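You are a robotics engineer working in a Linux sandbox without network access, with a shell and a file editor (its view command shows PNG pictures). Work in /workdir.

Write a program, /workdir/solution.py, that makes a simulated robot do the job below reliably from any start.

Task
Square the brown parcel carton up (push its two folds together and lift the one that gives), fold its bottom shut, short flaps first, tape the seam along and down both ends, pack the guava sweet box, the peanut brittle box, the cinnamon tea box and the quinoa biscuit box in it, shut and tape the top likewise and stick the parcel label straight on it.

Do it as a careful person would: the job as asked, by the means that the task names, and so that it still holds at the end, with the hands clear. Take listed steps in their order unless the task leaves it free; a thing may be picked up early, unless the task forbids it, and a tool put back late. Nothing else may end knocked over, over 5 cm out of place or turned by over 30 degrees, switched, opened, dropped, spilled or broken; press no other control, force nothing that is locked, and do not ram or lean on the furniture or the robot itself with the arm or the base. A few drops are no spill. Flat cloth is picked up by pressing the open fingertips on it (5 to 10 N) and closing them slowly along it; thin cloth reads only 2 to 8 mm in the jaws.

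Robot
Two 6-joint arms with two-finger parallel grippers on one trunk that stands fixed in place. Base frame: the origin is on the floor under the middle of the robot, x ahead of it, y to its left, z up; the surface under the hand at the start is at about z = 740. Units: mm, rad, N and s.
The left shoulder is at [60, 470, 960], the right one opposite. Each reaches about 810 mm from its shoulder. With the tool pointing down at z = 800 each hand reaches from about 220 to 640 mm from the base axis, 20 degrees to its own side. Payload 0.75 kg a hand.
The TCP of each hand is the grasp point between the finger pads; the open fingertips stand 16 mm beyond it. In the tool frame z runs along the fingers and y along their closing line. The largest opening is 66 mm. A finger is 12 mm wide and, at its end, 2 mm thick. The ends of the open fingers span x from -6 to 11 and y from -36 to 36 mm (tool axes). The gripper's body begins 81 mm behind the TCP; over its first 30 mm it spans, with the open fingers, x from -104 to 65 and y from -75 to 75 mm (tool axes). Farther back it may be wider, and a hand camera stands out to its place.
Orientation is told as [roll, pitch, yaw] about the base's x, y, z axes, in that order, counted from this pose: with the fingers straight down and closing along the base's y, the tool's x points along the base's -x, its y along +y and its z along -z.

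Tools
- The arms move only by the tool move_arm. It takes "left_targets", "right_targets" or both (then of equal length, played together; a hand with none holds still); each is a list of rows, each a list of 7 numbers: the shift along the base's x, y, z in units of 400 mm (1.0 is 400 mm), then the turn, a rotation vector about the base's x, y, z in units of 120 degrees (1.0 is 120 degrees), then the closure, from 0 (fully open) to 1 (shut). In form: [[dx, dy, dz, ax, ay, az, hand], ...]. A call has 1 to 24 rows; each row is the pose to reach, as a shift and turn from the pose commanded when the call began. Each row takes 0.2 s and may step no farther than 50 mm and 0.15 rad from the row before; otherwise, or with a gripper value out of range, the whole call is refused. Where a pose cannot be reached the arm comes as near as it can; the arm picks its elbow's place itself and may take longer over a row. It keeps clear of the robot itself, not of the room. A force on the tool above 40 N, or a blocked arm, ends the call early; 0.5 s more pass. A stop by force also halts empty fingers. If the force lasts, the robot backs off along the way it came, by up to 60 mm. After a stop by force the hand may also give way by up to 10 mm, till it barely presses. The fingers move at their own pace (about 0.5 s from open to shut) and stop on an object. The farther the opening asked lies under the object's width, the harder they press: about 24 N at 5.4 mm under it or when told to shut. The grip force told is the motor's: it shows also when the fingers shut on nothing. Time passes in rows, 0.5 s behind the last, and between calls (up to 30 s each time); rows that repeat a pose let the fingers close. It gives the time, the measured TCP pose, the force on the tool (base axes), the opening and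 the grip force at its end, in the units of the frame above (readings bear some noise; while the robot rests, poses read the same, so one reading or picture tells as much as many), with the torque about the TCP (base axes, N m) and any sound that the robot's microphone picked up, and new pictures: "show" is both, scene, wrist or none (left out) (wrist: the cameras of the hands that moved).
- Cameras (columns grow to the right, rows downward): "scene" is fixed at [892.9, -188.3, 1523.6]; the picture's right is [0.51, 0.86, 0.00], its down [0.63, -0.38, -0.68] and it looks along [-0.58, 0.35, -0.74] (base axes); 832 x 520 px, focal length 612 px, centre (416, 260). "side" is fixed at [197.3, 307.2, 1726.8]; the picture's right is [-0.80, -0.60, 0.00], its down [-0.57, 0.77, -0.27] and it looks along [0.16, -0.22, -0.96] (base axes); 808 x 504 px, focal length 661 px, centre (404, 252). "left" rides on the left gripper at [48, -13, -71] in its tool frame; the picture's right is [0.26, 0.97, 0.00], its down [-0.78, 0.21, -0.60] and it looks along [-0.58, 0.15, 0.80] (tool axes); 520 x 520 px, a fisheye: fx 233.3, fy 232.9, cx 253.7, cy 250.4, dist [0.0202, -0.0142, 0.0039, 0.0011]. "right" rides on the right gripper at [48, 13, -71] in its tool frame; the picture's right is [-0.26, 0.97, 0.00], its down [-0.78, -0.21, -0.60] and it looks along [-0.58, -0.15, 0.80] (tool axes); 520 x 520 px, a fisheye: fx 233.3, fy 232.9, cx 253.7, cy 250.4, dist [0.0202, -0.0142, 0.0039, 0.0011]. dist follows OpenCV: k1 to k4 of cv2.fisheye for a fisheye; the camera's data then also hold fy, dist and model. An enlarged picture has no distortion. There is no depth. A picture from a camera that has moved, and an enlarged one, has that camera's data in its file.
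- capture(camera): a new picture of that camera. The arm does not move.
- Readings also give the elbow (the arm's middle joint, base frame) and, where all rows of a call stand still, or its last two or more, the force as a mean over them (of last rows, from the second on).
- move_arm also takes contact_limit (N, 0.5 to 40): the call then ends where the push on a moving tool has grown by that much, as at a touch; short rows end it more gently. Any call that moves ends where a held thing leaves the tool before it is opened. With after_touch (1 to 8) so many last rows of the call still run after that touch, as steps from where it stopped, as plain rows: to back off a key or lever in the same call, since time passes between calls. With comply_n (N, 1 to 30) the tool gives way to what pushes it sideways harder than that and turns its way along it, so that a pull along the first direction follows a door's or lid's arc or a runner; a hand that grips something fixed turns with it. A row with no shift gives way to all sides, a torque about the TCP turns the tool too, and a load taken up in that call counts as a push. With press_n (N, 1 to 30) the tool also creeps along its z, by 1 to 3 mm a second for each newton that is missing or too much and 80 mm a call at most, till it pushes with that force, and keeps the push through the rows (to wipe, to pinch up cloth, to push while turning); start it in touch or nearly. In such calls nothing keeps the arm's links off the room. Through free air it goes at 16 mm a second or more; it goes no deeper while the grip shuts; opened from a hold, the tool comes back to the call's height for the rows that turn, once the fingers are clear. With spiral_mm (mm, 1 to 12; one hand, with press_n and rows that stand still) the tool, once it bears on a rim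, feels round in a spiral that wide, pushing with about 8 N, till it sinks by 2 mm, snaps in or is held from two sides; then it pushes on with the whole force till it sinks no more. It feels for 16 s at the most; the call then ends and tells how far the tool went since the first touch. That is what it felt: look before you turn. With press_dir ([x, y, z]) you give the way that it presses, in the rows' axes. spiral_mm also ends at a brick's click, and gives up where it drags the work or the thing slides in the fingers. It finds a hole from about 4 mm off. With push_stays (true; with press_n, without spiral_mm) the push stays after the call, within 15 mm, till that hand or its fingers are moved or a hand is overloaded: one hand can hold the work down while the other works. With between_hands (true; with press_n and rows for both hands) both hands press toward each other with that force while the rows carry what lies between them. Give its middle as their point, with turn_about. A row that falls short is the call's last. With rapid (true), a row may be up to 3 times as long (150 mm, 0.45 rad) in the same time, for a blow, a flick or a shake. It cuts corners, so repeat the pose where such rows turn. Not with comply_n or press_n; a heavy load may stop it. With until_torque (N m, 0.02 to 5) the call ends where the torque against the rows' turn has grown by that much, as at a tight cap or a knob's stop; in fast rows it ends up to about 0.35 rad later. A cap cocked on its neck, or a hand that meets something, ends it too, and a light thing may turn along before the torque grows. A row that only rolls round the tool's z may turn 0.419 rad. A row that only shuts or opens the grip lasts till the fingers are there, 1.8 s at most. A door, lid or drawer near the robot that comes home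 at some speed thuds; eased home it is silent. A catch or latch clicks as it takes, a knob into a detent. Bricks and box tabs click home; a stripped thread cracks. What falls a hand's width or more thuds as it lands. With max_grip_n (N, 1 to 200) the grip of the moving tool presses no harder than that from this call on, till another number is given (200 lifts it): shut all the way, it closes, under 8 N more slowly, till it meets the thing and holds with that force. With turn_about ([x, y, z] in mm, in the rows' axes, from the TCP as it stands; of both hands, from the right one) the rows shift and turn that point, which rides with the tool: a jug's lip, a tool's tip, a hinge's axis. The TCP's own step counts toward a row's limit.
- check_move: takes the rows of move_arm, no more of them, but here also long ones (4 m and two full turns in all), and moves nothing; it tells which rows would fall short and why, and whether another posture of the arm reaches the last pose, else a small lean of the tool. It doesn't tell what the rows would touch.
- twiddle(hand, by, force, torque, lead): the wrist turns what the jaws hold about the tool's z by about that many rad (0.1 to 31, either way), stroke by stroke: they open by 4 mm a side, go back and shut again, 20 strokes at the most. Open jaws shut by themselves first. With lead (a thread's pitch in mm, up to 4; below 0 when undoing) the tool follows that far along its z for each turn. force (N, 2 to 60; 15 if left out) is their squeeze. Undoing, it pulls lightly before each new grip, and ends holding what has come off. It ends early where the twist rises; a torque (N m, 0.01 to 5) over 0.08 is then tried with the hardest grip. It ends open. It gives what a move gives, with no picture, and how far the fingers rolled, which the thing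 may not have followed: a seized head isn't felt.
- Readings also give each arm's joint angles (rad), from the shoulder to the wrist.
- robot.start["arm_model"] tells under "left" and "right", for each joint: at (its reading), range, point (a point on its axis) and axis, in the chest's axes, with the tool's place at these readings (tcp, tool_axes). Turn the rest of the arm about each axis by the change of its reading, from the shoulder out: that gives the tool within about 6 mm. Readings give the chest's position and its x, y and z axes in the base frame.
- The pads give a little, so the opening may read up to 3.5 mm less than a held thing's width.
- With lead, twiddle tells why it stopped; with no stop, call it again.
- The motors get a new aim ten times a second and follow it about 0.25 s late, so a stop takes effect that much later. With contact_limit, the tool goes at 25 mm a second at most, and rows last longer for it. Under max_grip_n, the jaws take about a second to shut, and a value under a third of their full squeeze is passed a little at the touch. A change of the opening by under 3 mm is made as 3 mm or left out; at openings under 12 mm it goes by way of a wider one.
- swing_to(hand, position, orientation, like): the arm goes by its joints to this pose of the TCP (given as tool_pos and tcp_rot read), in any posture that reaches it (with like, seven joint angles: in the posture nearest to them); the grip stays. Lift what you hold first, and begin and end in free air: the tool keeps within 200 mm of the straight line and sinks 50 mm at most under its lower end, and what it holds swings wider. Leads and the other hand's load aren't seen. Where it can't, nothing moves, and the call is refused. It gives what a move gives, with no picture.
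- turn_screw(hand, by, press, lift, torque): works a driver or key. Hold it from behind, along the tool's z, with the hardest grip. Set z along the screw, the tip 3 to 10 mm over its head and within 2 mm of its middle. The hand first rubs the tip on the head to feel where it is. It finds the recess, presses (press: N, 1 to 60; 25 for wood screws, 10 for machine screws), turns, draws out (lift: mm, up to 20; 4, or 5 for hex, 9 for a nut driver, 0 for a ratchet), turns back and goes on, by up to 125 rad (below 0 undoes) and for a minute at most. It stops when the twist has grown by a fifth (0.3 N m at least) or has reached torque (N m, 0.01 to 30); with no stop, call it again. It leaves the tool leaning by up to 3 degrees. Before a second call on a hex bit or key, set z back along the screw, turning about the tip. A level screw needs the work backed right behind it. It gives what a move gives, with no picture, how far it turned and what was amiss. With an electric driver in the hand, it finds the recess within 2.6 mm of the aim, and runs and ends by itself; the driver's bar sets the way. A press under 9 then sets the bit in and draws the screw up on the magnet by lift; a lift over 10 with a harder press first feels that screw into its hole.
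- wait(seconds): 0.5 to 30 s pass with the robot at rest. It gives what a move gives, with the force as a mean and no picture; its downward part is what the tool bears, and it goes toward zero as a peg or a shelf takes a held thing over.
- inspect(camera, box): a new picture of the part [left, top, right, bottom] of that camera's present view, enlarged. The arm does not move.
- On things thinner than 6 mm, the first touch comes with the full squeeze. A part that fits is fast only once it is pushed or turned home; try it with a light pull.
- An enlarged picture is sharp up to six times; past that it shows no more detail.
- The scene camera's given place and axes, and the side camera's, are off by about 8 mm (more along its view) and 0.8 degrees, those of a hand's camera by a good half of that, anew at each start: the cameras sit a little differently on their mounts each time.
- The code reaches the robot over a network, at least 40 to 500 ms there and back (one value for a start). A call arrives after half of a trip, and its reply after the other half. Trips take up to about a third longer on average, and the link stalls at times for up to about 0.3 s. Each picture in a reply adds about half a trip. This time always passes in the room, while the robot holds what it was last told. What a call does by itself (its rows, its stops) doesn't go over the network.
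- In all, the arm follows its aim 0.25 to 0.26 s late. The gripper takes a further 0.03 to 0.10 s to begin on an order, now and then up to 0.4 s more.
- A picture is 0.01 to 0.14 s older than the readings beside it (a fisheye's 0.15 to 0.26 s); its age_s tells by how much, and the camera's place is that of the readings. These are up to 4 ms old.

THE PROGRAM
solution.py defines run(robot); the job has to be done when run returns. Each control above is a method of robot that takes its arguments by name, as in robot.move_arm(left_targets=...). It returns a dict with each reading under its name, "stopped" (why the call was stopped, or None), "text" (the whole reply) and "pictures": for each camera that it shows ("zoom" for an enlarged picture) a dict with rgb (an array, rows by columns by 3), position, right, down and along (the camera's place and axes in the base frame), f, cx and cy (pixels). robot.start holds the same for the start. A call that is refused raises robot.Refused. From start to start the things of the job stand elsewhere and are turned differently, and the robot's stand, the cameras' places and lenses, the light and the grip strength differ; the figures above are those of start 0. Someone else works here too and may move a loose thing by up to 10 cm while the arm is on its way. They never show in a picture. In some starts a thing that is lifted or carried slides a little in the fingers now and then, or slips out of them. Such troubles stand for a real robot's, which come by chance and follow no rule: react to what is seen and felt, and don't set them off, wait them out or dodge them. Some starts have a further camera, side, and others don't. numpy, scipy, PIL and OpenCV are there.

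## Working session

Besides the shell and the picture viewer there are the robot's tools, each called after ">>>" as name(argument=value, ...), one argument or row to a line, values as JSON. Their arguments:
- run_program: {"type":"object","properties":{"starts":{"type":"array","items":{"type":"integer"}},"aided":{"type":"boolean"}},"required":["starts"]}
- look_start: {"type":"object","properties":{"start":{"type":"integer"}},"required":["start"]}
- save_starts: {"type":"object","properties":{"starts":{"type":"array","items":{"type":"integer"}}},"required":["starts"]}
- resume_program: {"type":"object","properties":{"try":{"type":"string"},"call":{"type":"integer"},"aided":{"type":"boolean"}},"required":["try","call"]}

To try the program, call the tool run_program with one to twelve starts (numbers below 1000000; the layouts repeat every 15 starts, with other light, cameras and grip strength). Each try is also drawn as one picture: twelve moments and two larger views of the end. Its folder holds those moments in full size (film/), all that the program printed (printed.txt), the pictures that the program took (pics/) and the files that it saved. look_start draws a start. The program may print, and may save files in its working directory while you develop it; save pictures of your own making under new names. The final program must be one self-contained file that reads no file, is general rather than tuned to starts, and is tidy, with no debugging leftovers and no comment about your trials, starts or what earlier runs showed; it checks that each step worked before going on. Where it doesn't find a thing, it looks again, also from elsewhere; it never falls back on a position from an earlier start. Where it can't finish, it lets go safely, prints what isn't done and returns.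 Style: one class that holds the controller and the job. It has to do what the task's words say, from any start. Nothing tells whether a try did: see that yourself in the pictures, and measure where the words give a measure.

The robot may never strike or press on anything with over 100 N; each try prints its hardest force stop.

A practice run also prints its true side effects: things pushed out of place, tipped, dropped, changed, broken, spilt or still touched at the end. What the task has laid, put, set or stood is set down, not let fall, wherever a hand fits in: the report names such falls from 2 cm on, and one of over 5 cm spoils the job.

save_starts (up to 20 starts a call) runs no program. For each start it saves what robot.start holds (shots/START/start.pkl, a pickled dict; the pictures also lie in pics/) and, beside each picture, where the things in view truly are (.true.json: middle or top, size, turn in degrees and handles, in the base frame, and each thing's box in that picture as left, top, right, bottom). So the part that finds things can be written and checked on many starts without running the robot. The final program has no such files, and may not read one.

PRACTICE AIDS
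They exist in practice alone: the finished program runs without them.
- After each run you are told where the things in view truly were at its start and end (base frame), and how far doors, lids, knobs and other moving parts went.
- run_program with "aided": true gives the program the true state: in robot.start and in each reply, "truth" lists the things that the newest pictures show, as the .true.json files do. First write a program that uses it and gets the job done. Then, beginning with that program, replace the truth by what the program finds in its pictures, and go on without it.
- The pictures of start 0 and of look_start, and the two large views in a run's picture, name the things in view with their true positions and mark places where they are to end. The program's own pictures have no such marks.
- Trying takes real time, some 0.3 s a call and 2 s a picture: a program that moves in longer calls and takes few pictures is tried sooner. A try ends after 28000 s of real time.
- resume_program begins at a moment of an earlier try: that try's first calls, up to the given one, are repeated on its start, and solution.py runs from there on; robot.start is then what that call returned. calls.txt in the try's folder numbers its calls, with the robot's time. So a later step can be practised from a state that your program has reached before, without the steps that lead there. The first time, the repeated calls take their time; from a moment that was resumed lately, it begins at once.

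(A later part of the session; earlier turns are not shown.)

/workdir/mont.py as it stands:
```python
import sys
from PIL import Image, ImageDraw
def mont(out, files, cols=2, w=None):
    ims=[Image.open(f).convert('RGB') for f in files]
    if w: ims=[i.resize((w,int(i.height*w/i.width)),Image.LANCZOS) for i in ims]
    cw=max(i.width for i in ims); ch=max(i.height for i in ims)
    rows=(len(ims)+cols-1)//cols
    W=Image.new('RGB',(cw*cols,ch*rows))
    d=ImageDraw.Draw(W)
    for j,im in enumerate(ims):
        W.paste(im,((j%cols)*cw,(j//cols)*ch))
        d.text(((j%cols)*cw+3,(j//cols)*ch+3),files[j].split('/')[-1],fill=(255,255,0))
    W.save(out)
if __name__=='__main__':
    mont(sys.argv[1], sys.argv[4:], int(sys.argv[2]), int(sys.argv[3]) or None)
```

```bash
cd /workdir && for r in 022 023 027 028 029; do echo "## $r"; tail -n +3 runs/${r}_start*/solution.py; grep -v frame runs/${r}_start11/printed.txt | cut -c1-200; done
```

```text
## 022
def show(d,k,P):
    d.rep(k); d.see(k,P,200,cams=['scene'])
def run(robot):
    d=D(robot,ck='021_start11/stand'); d.things.pop('carton')
    O,F,th=truth_frame(d); r=Rim(O,F); d.things.update(r.boxes())
    O2=O-85*r.a; r2=Rim(O2,F)
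    arc=((0,64),(10,62),(20,58),(35,54),(50,50),(70,47),(90,45))
    Rs={}
    for h in HANDS:
        sub=arc[::3]
        Rs[h]=choose(d,h,[r2.on(h,p,x,4) for p,x in sub],[r2.boxes(left=p,right=p) for p,x in sub],ok=lambda R:R[:,2]@r2.hinge(h)[1]<-.3)
    for k in r.boxes(): d.things.pop(k)
    d.things['carton']=Box(O,F,vec(122,80,127))
    d.travel('left',at(r.on('left',0,64,30),Rs['left'],grip=1))
    d.travel('right',at(r2.on('right',0,64,10),Rs['right'],grip=1))
    d.things.pop('carton')
    d.move(at(r2.on('left',0,64,4),Rs['left']),at(r2.on('right',0,64,4),Rs['right']),pace=8,dwell=2); show(d,'a0',r2.C); d.ck('a0')
    for p,x in arc[1:]:
        d.move(*(at(r2.on(h,p,x,4),Rs[h],push=-2*r2.normal(h,p)) for h in HANDS),pace=6,dwell=2); show(d,f'a{p}',r2.C)
    d.ck('a90')
    d.move(*([at(r2.on(h,50,50,4),Rs[h],push=0*Z),at(r2.on(h,30,80,30),Rs[h])] for h in HANDS),pace=10,dwell=2); show(d,'rel',r2.C); truth_frame(d)
    d.ck('rel')
   choose left [  8.9  12.2  20.  270.    0. ]
   choose right [  7.4  15.4  40.   90.  300. ]
a0 #95 t=128/15 |l [426.2 320.3 991.3] e=[ 1.2  0.9 -0.9] er=[ 0.1 -0.   0.5] F=[-4.4  2.3 -1.2] w=0.0 |r [428.3  68.8 982.5] e=[ 1.1 -0.9 -5.3] er=[-0.3  0.1 -0.3] F=[-6.9 -7.3 -1.8] w=0.0
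a0: wall 84/84 bottom L1,R-0,F0,B0 top L0,R-0,F0,B0 c [350.0, 208.0, 866.0] -88.0 90 in [427.0, 210.0, 911.0] -88.0
CK a0 call 96
a10 #97 t=130/19 |l [427.3 310.8 988.8] e=[ 2.2  2.1 -1.2] er=[0.2 0.1 0.4] F=[-2.9  4.3  0.6] w=0.0 |r [428.8  79.  979.5] e=[ 1.7 -1.6 -6.1] er=[-0.6  0.3 -0.1] F=[ -7.4 -10.5  -1.1] w=0.0
a10: wall 84/84 bottom L8,R8,F0,B0 top L0,R-0,F0,B0 c [351.0, 206.0, 867.0] -88.0 90 in [428.0, 208.0, 911.0] -88.0
a20 #99 t=132/23 |l [429.2 304.9 984.8] e=[3.9 5.5 0.6] er=[ 0.2 -0.2  0.8] F=[-0.5  5.3  4.3] w=0.0 |r [433.7  84.6 974.1] e=[ 6.8 -5.3 -5.6] er=[-0.5  0.2 -0.5] F=[ -7.  -11.9  -0.3] w=0.0
a20: wall 84/84 bottom L15,R14,F0,B0 top L0,R-0,F0,B0 c [353.0, 206.0, 866.0] -88.0 90 in [430.0, 209.0, 911.0] -88.0
a35 #101 t=134/29 |l [429.3 294.8 975.4] e=[3.8 7.  0.6] er=[ 0.2 -0.6  1. ] F=[1.3 4.2 7.1] w=0.0 |r [439.2  91.7 965.7] e=[12.5 -9.7 -4.7] er=[-0.7 -0.1 -1.1] F=[ -6.2 -13.4   1. ] w=0.0
a35: wall 84/84 bottom L29,R25,F-1,B-0 top L0,R-0,F0,B0 c [353.0, 206.0, 866.0] -88.0 90 in [430.0, 209.0, 911.0] -88.0
a50 #103 t=137/34 |l [428.6 282.4 966.3] e=[3.  2.6 2.8] er=[-0.2 -0.7  0.7] F=[0.4 2.8 9.3] w=0.0 |r [439.9 101.2 960.2] e=[13.3 -8.3  1.2] er=[-0.  -0.3 -1.4] F=[ -4.5 -10.9   4.3] w=0.0
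a50: wall 84/84 bottom L46,R38,F-3,B-2 top L0,R-0,F0,B0 c [353.0, 206.0, 866.0] -88.0 90 in [430.0, 209.0, 911.0] -88.0
a70 #105 t=139/38 |l [429.1 273.4 952.2] e=[3.4 0.7 4.1] er=[-0.5 -0.5  0.9] F=[ 0.9  1.3 11.5] w=0.0 |r [439.3 111.5 950.9] e=[12.8 -5.   7.3] er=[ 0.9 -0.9 -1.3] F=[-2.2 -6.2  9.3] w=0.0
a70: wall 85/85 bottom L66,R55,F-6,B-3 top L0,R-0,F0,B0 c [353.0, 205.0, 866.0] -88.0 90 in [429.0, 208.0, 911.0] -88.0
a90 #107 t=141/43 |l [426.4 268.6 932.4] e=[ 0.6 -1.8  0.2] er=[-0.2 -0.2 -0. ] F=[ 2.3 -2.1  6. ] w=0.0 |r [423.5 121.1 922.7] e=[-3.   2.4 -5.1] er=[ 0.  -0.1  0.3] F=[-4.7 -3.8  4.8] w=0.0
a90: wall 87/87 bottom L90,R100,F-2,B-2 top L0,R-0,F0,B0 c [347.0, 204.0, 866.0] -89.0 90 in [424.0, 205.0, 911.0] -89.0
CK a90 call 108
rel #109 t=145/48 |l [ 425.   301.8 1012.4] e=[-0.2  0.4 -0.1] er=[0.1 0.1 0.1] F=[-0.1 -0.2 -2.7] w=0.0 |r [ 426.3   87.1 1005.7] e=[-0.6 -0.7 -2.4] er=[-0.7  0.1 -0. ] F=[-0.7 -1.3 -2.1] w=0.0
rel: wall 87/87 bottom L47,R53,F-2,B-2 top L0,R-0,F0,B0 c [350.0, 203.0, 866.0] -89.0 90 in [426.0, 205.0, 911.0] -89.0
CK rel call 112
## 023
def show(d,k,P):
    d.rep(k); d.see(k,P,200,cams=['scene'])
def run(robot):
    d=D(robot,ck='022_start11/rel')
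    d.move(right=Step(d.aimed('right')[0]+vec(-60,-140,30)))
    for k in HANDS:
        O,F,th=truth_frame(d); r=Rim(O,F); r.ang.update(left=47,right=53)
        arc=((45,56),(70,50),(90,46),(110,44),(125,44),(137,44))
        R=choose(d,'left',[r.on(k,p,x,3) for p,x in arc[::2]+arc[-1:]],[r.boxes(**{k:p}) for p,x in arc[::2]+arc[-1:]],leans=(0,10,20))
        d.things.update(r.boxes()); d.travel('left',at(r.on(k,45,56,3)+50*Z,R)); [d.things.pop(n) for n in r.boxes()]
        d.move([at(r.on(k,45,56,3)+8*Z,R)]+[at(r.on(k,p,x,2),R,push=-3*Z) for p,x in arc],pace=8,dwell=2); show(d,k+'135',r.C)
        d.move([at(r.on(k,p,44,2),R,push=0*Z) for p in (115,90)]+[at(r.on(k,90,44,2)+100*Z,R)],pace=15,dwell=1); show(d,k+'free',r.C)
    O,F,th=truth_frame(d); r=Rim(O,F); r.ang.update(left=90,right=90); d.ck('short')
    arc=((0,64),(10,62),(20,58),(35,54),(50,52),(70,50),(90,50))
    job={'left':('far',25),'right':('near',45)}; Rs={}
    for h,(k,al) in job.items():
        sub=arc[::3]
        Rs[h]=choose(d,h,[r.on(k,p,x,4,al) for p,x in sub],[r.boxes(far=p,near=p) for p,x in sub],ok=lambda R:R[:,2]@r.hinge(k)[1]<-.15 and R[:,2]@r.a*side_of(h)>.3)
    d.things.update(r.boxes())
    for h,(k,al) in job.items(): d.travel(h,at(r.on(k,0,64,14,al),Rs[h],grip=1))
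    for p,x in arc:
        d.move(*(at(r.on(k,p,x,4,al),Rs[h],push=-2*r.normal(k,p)) for h,(k,al) in job.items()),pace=6,dwell=2); show(d,f'a{p}',r.C)
        print('   gap',d.clearance('left',d.aim['left'],skip=list(d.things)))
    d.ck('a90')
    d.call('wait',seconds=20)
    d.move(*([at(r.on(k,50,52,4,al),Rs[h],push=0*Z),at(r.on(k,30,80,30,al),Rs[h])] for h,(k,al) in job.items()),pace=10,dwell=2); show(d,'rel',r.C); truth_frame(d)
    d.ck('rel')
   choose left [ 8.9  9.3  0.   0.  60. ]
left135 #117 t=158/14 |l [425.  281.3 897. ] e=[-1.  -2.8 -1.4] er=[ 0.1 -0.  -0.4] F=[ 1.  -1.6  6.3] w=0.0 |r [ 366.4  -52.7 1036. ] e=[-0.6 -0.4 -2.1] er=[-0.1  0.  -0.2] F=[3.7 4.2 0.1] w=0.0
left135: wall 86/87 bottom L135,R53,F-2,B-2 top L0,R-0,F1,B-0 c [350.0, 213.0, 866.0] -89.0 90 in [426.0, 215.0, 911.0] -89.0
leftfree #119 t=162/19 |l [ 426.6  272.  1031.6] e=[0.2 0.4 0.4] er=[ 0.2  0.1 -0. ] F=[ 0.7  0.4 -2.8] w=0.0 |r [ 366.4  -53.1 1036.3] e=[-0.6 -0.9 -1.8] er=[-0.1  0.  -0.2] F=[ 3.4  2.9 -0.3] w=0.0
leftfree: wall 87/87 bottom L74,R53,F-2,B-2 top L0,R-0,F1,B-0 c [351.0, 218.0, 866.0] -90.0 90 in [428.0, 219.0, 911.0] -90.0
   choose left [  8.6   8.6   0.    0.  300. ]
right135 #124 t=173/32 |l [431.6 134.2 894.8] e=[ 1.7  2.3 -3.6] er=[0.5 0.1 0.3] F=[-5.9  5.9  3.3] w=0.0 |r [ 366.3  -53.6 1037.7] e=[-0.6 -1.4 -0.4] er=[ 0.1 -0.1 -0.2] F=[2.2 2.3 0.1] w=0.0
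right135: wall 87/88 bottom L74,R135,F-1,B-2 top L0,R-0,F0,B1 c [352.0, 205.0, 866.0] -88.0 90 in [429.0, 208.0, 911.0] -88.0
rightfree #126 t=177/37 |l [ 429.7  145.3 1028.2] e=[-0.2  0.9 -3. ] er=[ 0.3 -0.  -0.3] F=[-6.9  5.5 -2.7] w=0.0 |r [ 366.3  -53.7 1038.1] e=[-0.6 -1.5 -0. ] er=[ 0.2 -0.1 -0.3] F=[1.8 1.9 0.1] w=0.0
rightfree: wall 88/88 bottom L74,R74,F-1,B-1 top L0,R-0,F0,B1 c [352.0, 199.0, 866.0] -87.0 90 in [428.0, 202.0, 911.0] -87.0
CK short call 129
   choose left [  8.1  12.5  30.  240.   60. ]
   choose right [ 8.  11.6 40.  60.  60. ]
a0 #134 t=194/53 |l [514.9 239.1 990.4] e=[ 1.2  1.2 -2.7] er=[ 0.5 -0.1 -0. ] F=[13.5 -2.2  1. ] w=0.0 |r [348.8 143.3 990.4] e=[ 2.9 -1.  -4.5] er=[-0.6  0.  -0.3] F=[ -6.1 -11.7  -1.6] w=0.0
a0: wall 88/88 bottom L74,R74,F3,B3 top L0,R-0,F0,B1 c [357.0, 197.0, 866.0] -86.0 90 in [433.0, 202.0, 911.0] -86.0
   gap (np.float64(161.14104952672392), 'right')
a10 #136 t=196/58 |l [506.2 242.2 990.2] e=[ 3.3  4.8 -0.6] er=[ 0.5 -0.4  0.8] F=[13.7 -0.9  3.1] w=0.0 |r [350.4 147.4 988. ] e=[-6.3  2.6 -4.7] er=[-0.4  0.1  0.5] F=[ -7.8 -11.1   0.8] w=0.0
a10: wall 89/89 bottom L74,R74,F7,B7 top L0,R-0,F1,B1 c [354.0, 196.0, 866.0] -85.0 90 in [430.0, 203.0, 911.0] -85.0
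   gap (np.float64(143.19567130173826), 'right')
a20 #138 t=198/62 |l [500.3 244.  988.2] e=[6.6 7.1 3.2] er=[ 0.2 -1.1  1.3] F=[15.  -0.9  4.2] w=0.0 |r [350.7 152.  983.4] e=[-15.3   6.7  -3.4] er=[-0.3  0.3  1.3] F=[-10.  -11.7   0.8] w=0.0
a20: wall 90/90 bottom L74,R74,F10,B10 top L0,R-0,F2,B0 c [351.0, 196.0, 866.0] -85.0 90 in [428.0, 203.0, 911.0] -85.0
   gap (np.float64(128.51465398461997), 'right')
a35 #140 t=200/66 |l [495.4 251.  984.1] e=[13.3 14.6  8.5] er=[-0.2 -2.1  2.8] F=[18.3 -1.3  8.2] w=0.0 |r [348.3 158.9 977.6] e=[-29.2  13.1   0.1] er=[-0.   0.6  2.6] F=[-12.1 -14.    4.1] w=0.0
a35: wall 90/90 bottom L74,R74,F10,B10 top L0,R-0,F2,B-1 c [348.0, 196.0, 866.0] -82.0 90 in [424.0, 207.0, 911.0] -82.0
   gap (np.float64(111.19627482859994), 'right')
a50 #142 t=202/71 |l [490.7 255.5 980. ] e=[18.2 19.5 14.4] er=[-0.5 -3.   3.8] F=[20.2  1.4 11.7] w=0.0 |r [343.9 167.2 969.9] e=[-43.2  21.    2.5] er=[0.4 0.6 4. ] F=[-12.3 -11.3   5.9] w=0.0
a50: wall 90/90 bottom L74,R74,F10,B10 top L0,R-0,F4,B-2 c [344.0, 197.0, 866.0] -80.0 90 in [420.0, 210.0, 911.0] -80.0
   gap (np.float64(98.15702262354785), 'right')
a70 #144 t=205/76 |l [490.7 263.2 973.5] e=[26.6 27.6 23.6] er=[-0.8 -4.   5.5] F=[23.2  4.9 18.7] w=0.0 |r [345.3 171.6 969.5] e=[-50.1  24.9  17.7] er=[ 1.2 -0.2  4.7] F=[-18.8 -21.9  14.6] w=0.0
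a70: wall 90/90 bottom L75,R75,F11,B11 top L0,R-0,F4,B-2 c [345.0, 201.0, 866.0] -79.0 90 in [420.0, 216.0, 911.0] -79.0
   gap (np.float64(87.9387626764836), 'right')
  !! 146 ['stopped in row 5 (left hand): the force on the tool passed its limit at 40 N (the readings are from after the stop); the commanded pose is now the measured one']
a90 #146 t=207/81 |l [496.3 269.8 962.8] e=[0. 0. 0.] er=[0. 0. 0.] F=[1.2 1.3 0.8] w=0.0 |r [346.  175.8 969.5] e=[0. 0. 0.] er=[0. 0. 0.] F=[1.5 3.6 2.4] w=0.0
a90: wall 90/90 bottom L74,R75,F8,B10 top L0,R-0,F2,B-1 c [347.0, 205.0, 866.0] -78.0 90 in [422.0, 222.0, 911.0] -78.0
   gap (np.float64(148.2710124332686), 'right')
CK a90 call 147
rel #149 t=232/119 |l [ 502.3  244.8 1019.4] e=[6.5 7.7 6. ] er=[ 0.4 -1.1  0.9] F=[-6.1  4.  -2.5] w=0.0 |r [ 350.6  151.9 1026. ] e=[-13.3   6.7  10.8] er=[ 0.6 -0.1  1.3] F=[-1.4  1.1 -3.3] w=0.0
rel: wall 89/89 bottom L74,R74,F6,B6 top L0,R-0,F1,B-1 c [350.0, 178.0, 922.0] -74.0 92 in [426.0, 200.0, 964.0] -74.0
CK rel call 152
## 027
def show(d,k,P,pic=True):
    d.rep(k)
    if pic: d.see(k,P,200,cams=['scene'])
def run(robot):
    d=D(robot,ck='023_start11/short')
    O,F,th=truth_frame(d); r=Rim(O,F); r.ang.update(left=74,right=74)
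    arc=((0,62),(10,61),(20,60),(30,58),(45,56),(60,54),(75,52),(90,50)); al=62
    RR=choose(d,'right',[r.on('near',p,x,4,al) for p,x in arc[::2]+arc[-1:]],[r.boxes(near=p) for p,x in arc[::2]+arc[-1:]],ok=lambda R:R[:,2]@r.b>.3 and R[:,2]@r.a>.4)
    R=tool_axes(leaning(r.b,6),x=-r.b); W=r.C+46*r.b
    d.things.update(r.boxes())
    d.travel('left',at(W-110*R[:,2],R,grip=0))
    d.move([at(W-30*R[:,2],R)],dwell=1)
    d.move(at(W-6*Z,R,push=-1*Z),pace=5,dwell=2); show(d,'wedge',r.C)
    d.travel('right',at(r.on('near',0,60,16,al),RR,grip=1))
    for (p,x),f in zip(arc,(2,6,7,6,5,4,3,3)):
        n=r.normal('near',p)
        d.move(Step(push=f*n*vec(1,1,0)-1*Z),at(r.on('near',p,x,3,al),RR,push=-f*n),pace=6,dwell=1); show(d,f'n{p}',r.C,p in(30,60,90))
    d.move(right=Step(push=-10*Z),dwell=2)
    d.move(Step(grip=0.3),dwell=2); d.move(at(W-110*R[:,2],R,push=0*Z),pace=15); show(d,'out',r.C); 
    O,F,th=truth_frame(d); r=Rim(O,F); r.ang.update(left=90,right=90,near=90); d.ck('near')
    al2=-15
    RL=choose(d,'left',[r.on('far',p,x,4,al2) for p,x in arc[::2]+arc[-1:]],[r.boxes(far=p) for p,x in arc[::2]+arc[-1:]],ok=lambda R:R[:,2]@r.b<-.15 and R[:,2]@r.a<-.2)
    d.things.update(r.boxes()); d.travel('left',at(r.on('far',0,60,16,al2),RL,grip=1))
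    for (p,x),f in zip(arc,(2,6,7,6,5,4,3,3)):
        n=r.normal('far',p)
        d.move(at(r.on('far',p,x,3,al2),RL,push=-f*n-2*Z),Step(push=f*n*vec(1,1,0)*.7-10*Z),pace=6,dwell=1); show(d,f'f{p}',r.C,p in(20,45,90))
    d.ck('far')
    d.move(*([at(r.on(k,50,52,4,a),R_,push=0*Z),at(r.on(k,45,70,40,a),R_)] for k,a,R_ in(('far',al2,RL),('near',al,RR))),pace=10,dwell=2); show(d,'rel',r.C); truth_frame(d)
    d.ck('rel')
   choose right [ 7.8 13.8 40.  60.  90. ]
wedge #134 t=186/7 |l [476.1 202.4 925.8] e=[ 0.2  0.2 -1.2] er=[ 0.  -0.1  0. ] F=[-0.3 -0.2  5.6] w=60.5 |r [ 366.2  -53.7 1039.2] e=[-0.7 -1.5  1.1] er=[ 0.2 -0.2 -0.3] F=[0.5 1.1 0.5] w=0.0
wedge: wall 88/88 bottom L91,R87,F-1,B-1 top L0,R-0,F0,B2 c [354.0, 199.0, 867.0] -87.0 90 in [431.0, 203.0, 911.0] -87.0
n0 #138 t=196/17 |l [475.2 202.5 921.9] e=[-0.7  0.3 -5.1] er=[0.4 0.3 0.1] F=[ 2.6 -1.1  3.3] w=60.5 |r [346.6 126.8 986.9] e=[ 0.3 -1.1 -5.7] er=[-0.6  0.1  0.2] F=[-6.  -9.3 -1.3] w=0.0
n10 #139 t=197/19 |l [475.9 204.3 921.4] e=[-0.   2.1 -5.6] er=[0.3 0.4 1. ] F=[2.8 2.1 1.1] w=60.5 |r [356.8 127.3 986.5] e=[-0.1 -1.1 -4.8] er=[-0.6  0.2 -0. ] F=[-10.  -11.1   0.6] w=0.0
n20 #140 t=198/21 |l [475.9 204.4 921.3] e=[-0.   2.2 -5.7] er=[0.3 0.6 1. ] F=[3.8 0.7 1.6] w=60.5 |r [363.5 129.  983.8] e=[-3.4  0.1 -4.3] er=[-0.4 -0.1  0.2] F=[-11.2  -9.    2.8] w=0.0
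n30 #141 t=200/23 |l [475.9 204.5 921.2] e=[-0.   2.3 -5.8] er=[0.3 0.6 1. ] F=[4.3 1.8 1. ] w=60.5 |r [371.1 131.3 979.1] e=[-4.5  2.1 -3.3] er=[-0.3  0.2  0.3] F=[-8.4 -4.6  3.9] w=0.0
n30: wall 88/88 bottom L94,R91,F30,B-1 top L0,R-0,F0,B1 c [354.0, 199.0, 866.0] -86.0 90 in [430.0, 205.0, 911.0] -86.0
n45 #143 t=202/26 |l [476.1 204.8 920.5] e=[ 0.2  2.6 -6.5] er=[0.3 0.6 1. ] F=[3.4 1.5 1.8] w=60.5 |r [382.9 132.5 970.6] e=[-3.7  2.7 -1.8] er=[0.  0.  0.6] F=[-7.4 -8.7  4. ] w=0.0
n60 #144 t=204/28 |l [476.1 204.8 920.4] e=[ 0.2  2.6 -6.6] er=[0.3 0.6 1. ] F=[0.  2.5 0.6] w=60.5 |r [390.9 133.1 960.7] e=[-3.5  2.9  0.4] er=[ 0.3 -0.1  0.5] F=[-5.4 -6.1  6.2] w=0.0
n60: wall 88/88 bottom L95,R91,F61,B-1 top L0,R-0,F0,B1 c [354.0, 199.0, 866.0] -86.0 90 in [431.0, 205.0, 911.0] -86.0
n75 #146 t=206/32 |l [475.9 204.4 920.3] e=[-0.   2.2 -6.7] er=[0.4 0.6 0.6] F=[-2.   0.9  1.4] w=60.5 |r [395.9 132.9 947.1] e=[-2.7  2.6  0. ] er=[ 0.3 -0.2  0.2] F=[0.7 1.  8.5] w=0.0
n90 #147 t=207/33 |l [476.  204.6 920.3] e=[ 0.1  2.4 -6.7] er=[0.5 0.6 0.3] F=[-0.8  0.9  1.3] w=60.5 |r [397.5 133.  936.3] e=[-1.7  2.6  2.6] er=[ 0.6 -0.2  0.4] F=[ 0.2  3.  14.2] w=0.0
n90: wall 88/88 bottom L95,R92,F90,B-1 top L0,R-0,F0,B1 c [354.0, 199.0, 866.0] -86.0 90 in [431.0, 205.0, 911.0] -86.0
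out #151 t=213/41 |l [ 464.2  202.4 1041. ] e=[-0.3  0.7 -1.3] er=[0.3 0.2 0.1] F=[ 0.  -0.4 -3.7] w=46.5 |r [397.3 132.8 936.2] e=[-1.9  2.4  2.6] er=[ 0.4 -0.5  0.5] F=[ 2.8  6.  17.3] w=0.0
out: wall 88/88 bottom L90,R90,F90,B-1 top L0,R-0,F1,B1 c [354.0, 199.0, 866.0] -86.0 90 in [430.0, 204.0, 911.0] -86.0
CK near call 154
   choose left [  8.8  12.7  20.  240.  300. ]
f0 #156 t=219/50 |l [ 513.9  194.4 1001.1] e=[-1.8 -0.9  6.7] er=[-0.4 -0.4  0. ] F=[ 9.5 -2.5  7.1] w=0.0 |r [397.3 132.6 936.2] e=[-1.8  2.2  2.6] er=[ 0.5 -0.4  0.5] F=[ 1.8  5.4 17.7] w=0.0
f10 #157 t=221/51 |l [496.4 185.3 988. ] e=[-8.6 -9.2 -5. ] er=[ 0.4  1.2 -1.4] F=[10.4 -5.8  1.7] w=0.0 |r [398.2 132.8 936.3] e=[-1.   2.4  2.6] er=[ 0.4 -0.4  0.6] F=[-4.9 -2.5 14.7] w=0.0
f20 #158 t=222/52 |l [485.1 185.2 982.3] e=[-9.9 -8.6 -7.5] er=[ 0.4  1.3 -1.3] F=[10.4 -4.5  1.7] w=0.0 |r [398.4 132.8 936.3] e=[-0.8  2.4  2.6] er=[ 0.5 -0.4  0.5] F=[-3.8 -0.5 14.1] w=0.0
f20: wall 88/88 bottom L90,R90,F90,B-6 top L0,R-0,F0,B1 c [355.0, 199.0, 866.0] -86.0 90 in [431.0, 204.0, 911.0] -86.0
f30 #160 t=224/55 |l [478.6 187.1 976.2] e=[-7.7 -6.2 -7.9] er=[ 0.7  1.2 -1.3] F=[10.2 -4.   1.2] w=0.0 |r [398.6 132.6 936.4] e=[-0.6  2.2  2.7] er=[ 0.5 -0.3  0.4] F=[-2.   2.3 15.2] w=0.0
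f45 #161 t=226/57 |l [470.3 189.6 965.9] e=[-5.  -2.9 -8.3] er=[ 0.8  1.3 -1. ] F=[ 9.9 -4.3  1. ] w=0.0 |r [398.6 132.6 936.4] e=[-0.6  2.2  2.7] er=[ 0.5 -0.3  0.3] F=[-0.7  5.1 16.3] w=0.0
f45: wall 89/89 bottom L90,R90,F90,B-6 top L0,R-0,F0,B1 c [355.0, 199.0, 866.0] -86.0 90 in [432.0, 204.0, 911.0] -86.0
f60 #163 t=228/60 |l [464.2 191.8 954. ] e=[-3.3 -0.1 -8. ] er=[ 0.9  1.  -0.6] F=[ 8.8 -4.6  0.6] w=0.0 |r [398.6 132.7 936.2] e=[-0.6  2.3  2.6] er=[ 0.5 -0.6  0.3] F=[ 1.7  4.6 15.9] w=0.0
f75 #164 t=229/61 |l [461.9 192.2 944.7] e=[-1.4  0.6 -4. ] er=[ 0.6  0.2 -0.5] F=[ 8.6 -3.7  2.2] w=0.0 |r [398.5 132.6 936.3] e=[-0.7  2.3  2.6] er=[ 0.7 -0.2  0.4] F=[ 1.   3.7 17.9] w=0.0
f90 #165 t=231/63 |l [467.6 192.1 942.7] e=[4.9 0.5 7.3] er=[-0.3 -2.  -0.8] F=[ 5.5 -2.7 19.3] w=0.0 |r [398.2 133.  936. ] e=[-1.   2.6  2.4] er=[ 0.7 -0.2  0.3] F=[ 1.7  4.4 17.7] w=0.0
f90: wall 89/89 bottom L90,R90,F90,B-10 top L0,R-0,F0,B1 c [355.0, 199.0, 866.0] -86.0 90 in [431.0, 204.0, 911.0] -86.0
CK far call 166
rel #167 t=234/67 |l [ 491.1  193.9 1006.6] e=[-0.4  0.2 -3.6] er=[ 0.6  0.4 -0.1] F=[-10.    3.7  -2.5] w=0.0 |r [ 374.9  128.6 1003.4] e=[ 1.2 -1.7 -5.1] er=[-0.6  0.1 -0.1] F=[ 2.6  6.2 -1.7] w=0.0
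rel: wall 90/90 bottom L88,R87,F52,B-6 top L0,R-0,F0,B-0 c [355.0, 197.0, 866.0] -87.0 90 in [432.0, 201.0, 911.0] -87.0
CK rel call 170
## 028
def show(d,k,P,pic=True):
    d.rep(k)
    if pic: d.see(k,P,200,cams=['scene'])
def run(robot):
    d=D(robot,ck='027_start11/near')
    O,F,th=truth_frame(d); r=Rim(O,F); r.ang.update(left=90,right=90,near=90)
    arc=((0,62),(10,61),(20,60),(30,58),(45,56),(60,54),(75,52),(90,50)); al=62; RR=d.aimed('right')[1]
    al2=-15
    RL=choose(d,'left',[r.on('far',p,x,4,al2) for p,x in arc[::2]+arc[-1:]],[r.boxes(far=p) for p,x in arc[::2]+arc[-1:]],ok=lambda R:R[:,2]@r.b<-.3 and R[:,2]@r.a<-.1)
    d.move([at(r.on('far',0,115,-20,al2),RL,grip=1),at(r.on('far',0,110,16,al2),RL),at(r.on('far',0,62,14,al2),RL)])
    for (p,x),f in zip(arc,(2,6,7,6,5,4,3,3)):
        n=r.normal('far',p)
        d.move(at(r.on('far',p,x,3,al2),RL,push=-f*n-1*Z),Step(push=f*n*vec(1,1,0)*.7-10*Z),pace=6,dwell=1); show(d,f'f{p}',r.C,p in(20,45,90))
    d.ck('far')
    d.move(*([at(r.on(k,50,52,4,a),R_,push=0*Z),at(r.on(k,45,70,40,a),R_)] for k,a,R_ in(('far',al2,RL),('near',al,RR))),pace=10,dwell=2); show(d,'rel',r.C)
    O,F,th=truth_frame(d); r=Rim(O,F); r.ang.update(left=90,right=90,near=50,far=50)
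    for k in r.boxes(): d.things.pop(k,0)
    d.things['carton']=Box(O-12*F[:,2]*-1*0,F,vec(116,80,127))
    d.move(Step(d.aimed('left')[0]+vec(0,40,50)),Step(d.aimed('right')[0]+vec(-10,-50,30)))
    g=d.T['red tape gun']; u=heading(g['yaw']); v=np.cross(Z,u); G=vec(*g['centre']); P=G-50*u-13*v
    R=tool_axes(leaning(u,42),x=u)
    d.travel('left',Step(P+80*Z,R,grip=0.2)); d.move(Step(P,R),pace=12,dwell=2); show(d,'gun',P)
    d.move(Step(grip=1),dwell=4); d.move(Step(P+60*Z,R,push=3.5*Z),pace=10,dwell=2); show(d,'lift',P)
    d.gsign=1; c,Gt=gun_in_tool(d); print(c,Gt*100); d.r=r.__dict__
    d.ck('gun')
   choose left [  7.6  10.7  40.  240.  270. ]
f0 #159 t=223/11 |l [515.6 198.1 989.6] e=[-1.2 -1.5 -3.2] er=[ 0.3  0.2 -0.5] F=[12.6 -3.6  2.3] w=0.0 |r [397.2 132.7 936.2] e=[-1.9  2.3  2.6] er=[ 0.6 -0.4  0.5] F=[ 0.9  5.5 17.8] w=0.0
f10 #160 t=224/13 |l [504.9 197.2 988.9] e=[-1.3 -1.6 -2.5] er=[ 0.2 -0.1 -0.5] F=[13.9 -2.4  1.1] w=0.0 |r [396.7 132.7 936.4] e=[-2.5  2.3  2.7] er=[ 0.4 -0.2  0.6] F=[-4.2  0.1 16.6] w=0.0
f20 #161 t=226/15 |l [495.5 196.8 986.7] e=[-0.7 -1.3 -1.5] er=[ 0.  -0.5 -0.4] F=[16.2 -4.5  3.2] w=0.0 |r [396.6 132.7 936.4] e=[-2.6  2.3  2.7] er=[ 0.4 -0.2  0.7] F=[-4.   0.1 18.9] w=0.0
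f20: wall 88/88 bottom L90,R90,F90,B20 top L0,R-0,F2,B1 c [353.0, 199.0, 866.0] -86.0 90 in [429.0, 204.0, 911.0] -86.0
f30 #163 t=228/19 |l [486.9 196.6 982.5] e=[-0.6 -0.9  0. ] er=[ 0.2 -0.3 -0.3] F=[14.7 -3.7  4.7] w=0.0 |r [396.6 132.8 936.3] e=[-2.6  2.4  2.6] er=[ 0.4 -0.3  0.6] F=[-1.9  3.7 19. ] w=0.0
f45 #164 t=229/21 |l [476.2 195.9 975.2] e=[-0.2 -0.8  2.7] er=[ 0.1 -0.7 -0.4] F=[11.2 -3.2  6.5] w=0.0 |r [396.1 132.8 936.3] e=[-3.   2.4  2.6] er=[ 0.3 -0.2  0.3] F=[-4.3 -2.2 15.8] w=0.0
f45: wall 88/88 bottom L90,R90,F90,B44 top L0,R-0,F2,B1 c [352.0, 199.0, 866.0] -86.0 90 in [429.0, 204.0, 911.0] -86.0
f60 #166 t=231/25 |l [467.6 195.4 964.5] e=[-1.  -0.7  4.1] er=[ 0.1 -0.7 -0.4] F=[ 7.4 -1.6  7. ] w=0.0 |r [396.7 132.8 936.2] e=[-2.5  2.4  2.5] er=[ 0.5 -0.1  0.2] F=[-0.3  2.7 18.3] w=0.0
f75 #167 t=233/27 |l [463.4 195.1 952.1] e=[-1.1 -0.8  4.9] er=[-0.  -0.3 -0.1] F=[ 4.1 -0.7  7.5] w=0.0 |r [397.1 132.8 936.2] e=[-2.1  2.4  2.5] er=[ 0.4 -0.2  0.4] F=[ 0.6  3.6 18. ] w=0.0
f90 #168 t=234/29 |l [463.  194.7 938.1] e=[-0.9 -1.2  4.3] er=[-0.2  0.3  0.1] F=[ 0.3  2.4 17.4] w=0.0 |r [397.8 132.9 936.2] e=[-1.3  2.5  2.5] er=[ 0.4 -0.5  0.5] F=[ 2.3  4.9 14.4] w=0.0
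f90: wall 88/88 bottom L90,R90,F90,B90 top L0,R-0,F2,B1 c [354.0, 199.0, 866.0] -86.0 90 in [431.0, 204.0, 911.0] -86.0
CK far call 169
rel #170 t=238/33 |l [ 493.   197.7 1004.8] e=[ 0.4 -0.2 -3.7] er=[ 0.8  0.3 -0.4] F=[-8.5  3.1 -2. ] w=0.0 |r [ 374.2  129.2 1002.6] e=[ 0.5 -1.1 -5.9] er=[-0.6 -0.1  0.1] F=[ 1.   1.1 -3.2] w=0.0
rel: wall 90/90 bottom L87,R87,F52,B48 top L0,R-0,F2,B1 c [358.0, 201.0, 866.0] -88.0 90 in [435.0, 204.0, 911.0] -88.0
gun #178 t=256/47 |l [407.6 601.3 769.1] e=[1.3 0.9 0.1] er=[ 0.1 -0.1 -0.2] F=[-2.9 -2.4  2.9] w=52.6 |r [ 363.2   79.1 1035.3] e=[-0.5 -1.2 -3.3] er=[0. 0. 0.] F=[ 1.6  3.7 -0.1] w=0.0
gun: wall 90/90 bottom L87,R87,F52,B48 top L0,R-0,F0,B1 c [358.0, 201.0, 866.0] -88.0 90 in [435.0, 204.0, 911.0] -88.0
lift #181 t=260/53 |l [404.8 601.7 825.2] e=[-1.6  1.2 -3.8] er=[-0.1  0.7  0.4] F=[ 1.5  1.6 -8.4] w=21.8 |r [ 363.1   79.  1036.3] e=[-0.6 -1.3 -2.3] er=[ 0.1 -0.1 -0. ] F=[ 1.6  4.  -0.2] w=0.0
lift: wall 90/90 bottom L87,R87,F52,B48 top L0,R-0,F0,B1 c [358.0, 201.0, 866.0] -88.0 90 in [435.0, 204.0, 911.0] -88.0
[ 31.  -18.5  39.4] [[ 59.2  -3.2  80.5]
 [ -5.4 -99.9  -0. ]
 [ 80.4  -4.3 -59.3]]
CK gun call 182
## 029
def run(robot):
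    d=D(robot,ck='028_start11/gun'); O,F,th=truth_frame(d); r=Rim(O,F); r.ang.update(left=90,right=90,near=50,far=50)
    c,G=gun_in_tool(d); roller=c+G@ROLLER; m=r.a; top=r.C+2*Z
    def gun(k,size=130):
        d.see(k,tipof(d,'left',roller),size,cams=['scene']); c2,G2=gun_in_tool(d); p,R=d.pose('left')
        print('   turned',np.degrees(rotvec(G.T@G2)),'roller',(p+R@(c2+G2@ROLLER)-top)@np.stack([r.a,r.b,Z],1)); d.rep(k)
    RR=tool_axes(leaning(r.a,48),x=Z); H=top-88*r.a
    print(inverse('right',H+40*Z,RR),inverse('right',H+40*Z,tool_axes(leaning(r.a,48),x=-Z)))
    if not within_range(inverse('right',H+40*Z,RR),.1): RR=tool_axes(leaning(r.a,48),x=-Z)
    d.travel('right',at(H+95*Z-20*r.a,RR,grip=0.05))
    d.move(right=[at(H+50*Z,RR),at(H+35*Z,RR,push=-2*Z),at(H+18*Z,RR,grip=.2,push=-4*Z),at(H,RR,grip=.3,push=-10*Z)],pace=6,dwell=2); d.see('hold',top,200,['scene']); d.rep('hold')
    W=3.5*Z
    p=top+30*m+12*Z
    d.move(Step(d.aimed('left')[0]+150*Z))
    d.move(at(p+60*m+60*Z,gunR(G,m,20),roller,joints=True),pace=15,spin=.07); d.move(at(p+20*Z,gunR(G,m,20),roller),pace=12,dwell=2); gun('above')
    c,G=gun_in_tool(d); roller=c+G@ROLLER; d.gun=c,G
    d.move(at(p,gunR(G,m,20),roller,push=W-7*Z),pace=4,dwell=3); gun('down'); d.ck('down')
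    d.move(at(p+40*m,gunR(G,m,30),roller),pace=5,dwell=2); gun('mid')
    E=top+114*m
    d.move(at(E+12*Z-3*m,gunR(G,m,50),roller),pace=5,dwell=2); gun('edge'); d.ck('edge')
    st=[]
    for g in (30,60,90):
        n=Z*np.cos(np.radians(g))+m*np.sin(np.radians(g)); st.append(at(E+12*n,gunR(G,m,60),roller,push=W-5*n))
    d.move(st,pace=4,dwell=1); d.move(at(E+12*m-45*Z,gunR(G,m,60),roller),pace=5,dwell=2); gun('wall'); d.ck('wall')
[0.9 1.  0.5 0.6 1.  2.2] [ 0.9  1.   0.5  0.6  1.  -0.9]
hold: wall 90/90 bottom L90,R90,F90,B90 top L0,R-0,F0,B1 c [358.0, 200.0, 866.0] -88.0 90 in [435.0, 204.0, 911.0] -88.0
hold #188 t=275/17 |l [405.3 602.3 827.1] e=[-1.1  1.8 -1.9] er=[0.2 0.6 0.4] F=[ 1.   1.5 -6.3] w=21.8 |r [439.4 102.9 931.6] e=[0.9 1.1 4.3] er=[ 0.8 -0.3 -0.1] F=[-0.2  0.2 17.4] w=46.2
above: wall 90/90 bottom L90,R90,F90,B90 top L0,R-0,F0,B1 c [358.0, 200.0, 866.0] -88.0 90 in [435.0, 204.0, 911.0] -88.0
   turned [-0.  -0.4 -0.3] roller [34.6  0.1 28.1]
above #193 t=290/40 |l [ 434.2  270.7 1134.2] e=[ 0.8  0.2 -1.5] er=[ 0.8 -0.  -0.2] F=[ 0.2  0.5 -2.1] w=21.8 |r [438.9 102.9 931.6] e=[0.4 1.2 4.3] er=[ 0.7 -0.3 -0.1] F=[-0.2 -1.6 17.6] w=46.2
  sound 194 heard: rip
down: wall 90/90 bottom L90,R90,F90,B90 top L0,R-0,F0,B1 c [358.0, 200.0, 866.0] -88.0 90 in [435.0, 204.0, 911.0] -88.0
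   turned [-0.  -0.2  0.3] roller [31.2  2.1 20.2]
down #195 t=293/44 |l [ 432.7  271.4 1125.2] e=[-0.2  2.   7.7] er=[-0.  -1.1 -0.1] F=[ 1.7 -1.4 10.4] w=21.8 |r [438.9 102.9 931.5] e=[0.4 1.1 4.2] er=[ 0.7 -0.3 -0.1] F=[-1.1  0.  17.6] w=46.2
CK down call 195
  sound 196 heard: rip
mid: wall 90/90 bottom L90,R90,F90,B90 top L0,R-0,F0,B1 c [357.0, 200.0, 866.0] -88.0 90 in [434.0, 204.0, 911.0] -88.0
   turned [0.  0.2 2. ] roller [57.5 -0.9 22.3]
mid #197 t=297/52 |l [ 428.4  338.3 1113.3] e=[-1.8 -2.9  4.8] er=[-1.8  0.1  1.2] F=[ 2.4 -3.2  6.1] w=21.8 |r [438.8 103.  931.5] e=[0.2 1.3 4.2] er=[ 0.7 -0.3  0.1] F=[-0.3 -0.7 18.3] w=46.2
  sound 198 heard: rip
  sound 199 heard: rip
edge: wall 90/90 bottom L90,R90,F90,B90 top L0,R-0,F0,B1 c [357.0, 200.0, 866.0] -88.0 90 in [434.0, 204.0, 911.0] -88.0
   turned [-0.  -0.2  6. ] roller [94.8 -5.1 25.1]
edge #200 t=304/61 |l [ 425.4  437.  1071.1] e=[-1.  -1.8 -3.5] er=[-1.5  1.8  0.8] F=[ 0.5 -0.4  4.2] w=22.7 |r [438.7 103.  931.5] e=[0.1 1.3 4.2] er=[ 0.7 -0.3  0.1] F=[ 0.2 -0.4 16.2] w=46.2
CK edge call 200
wall: wall 90/90 bottom L90,R90,F90,B90 top L0,R-0,F0,B-0 c [356.0, 200.0, 866.0] -88.0 90 in [433.0, 203.0, 911.0] -88.0
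   turned [-0.4 -2.5 13.4] roller [89.5 -1.1 21.6]
wall #203 t=312/72 |l [ 429.1  470.3 1003.6] e=[ 4.3 -6.6  9.8] er=[-6.4  3.3  2.9] F=[2.1 1.8 9.3] w=28.6 |r [438.6 103.  931.5] e=[0.  1.3 4.2] er=[ 0.7 -0.3  0.1] F=[-0.3  0.  18. ] w=46.2
CK wall call 203
```

```bash
cd /workdir; python3 mont.py v/m.png 3 500 runs/040_start11/labz0.png runs/040_start11/labz1.png runs/040_start11/labz2.png runs/040_start11/lab1.png runs/040_start11/lab2.png runs/048_start11/up_scene.png; ls v | head -50
```

```text
a.png
b.png
m.png
m0.png
m1.png
m2.png
top.png
```

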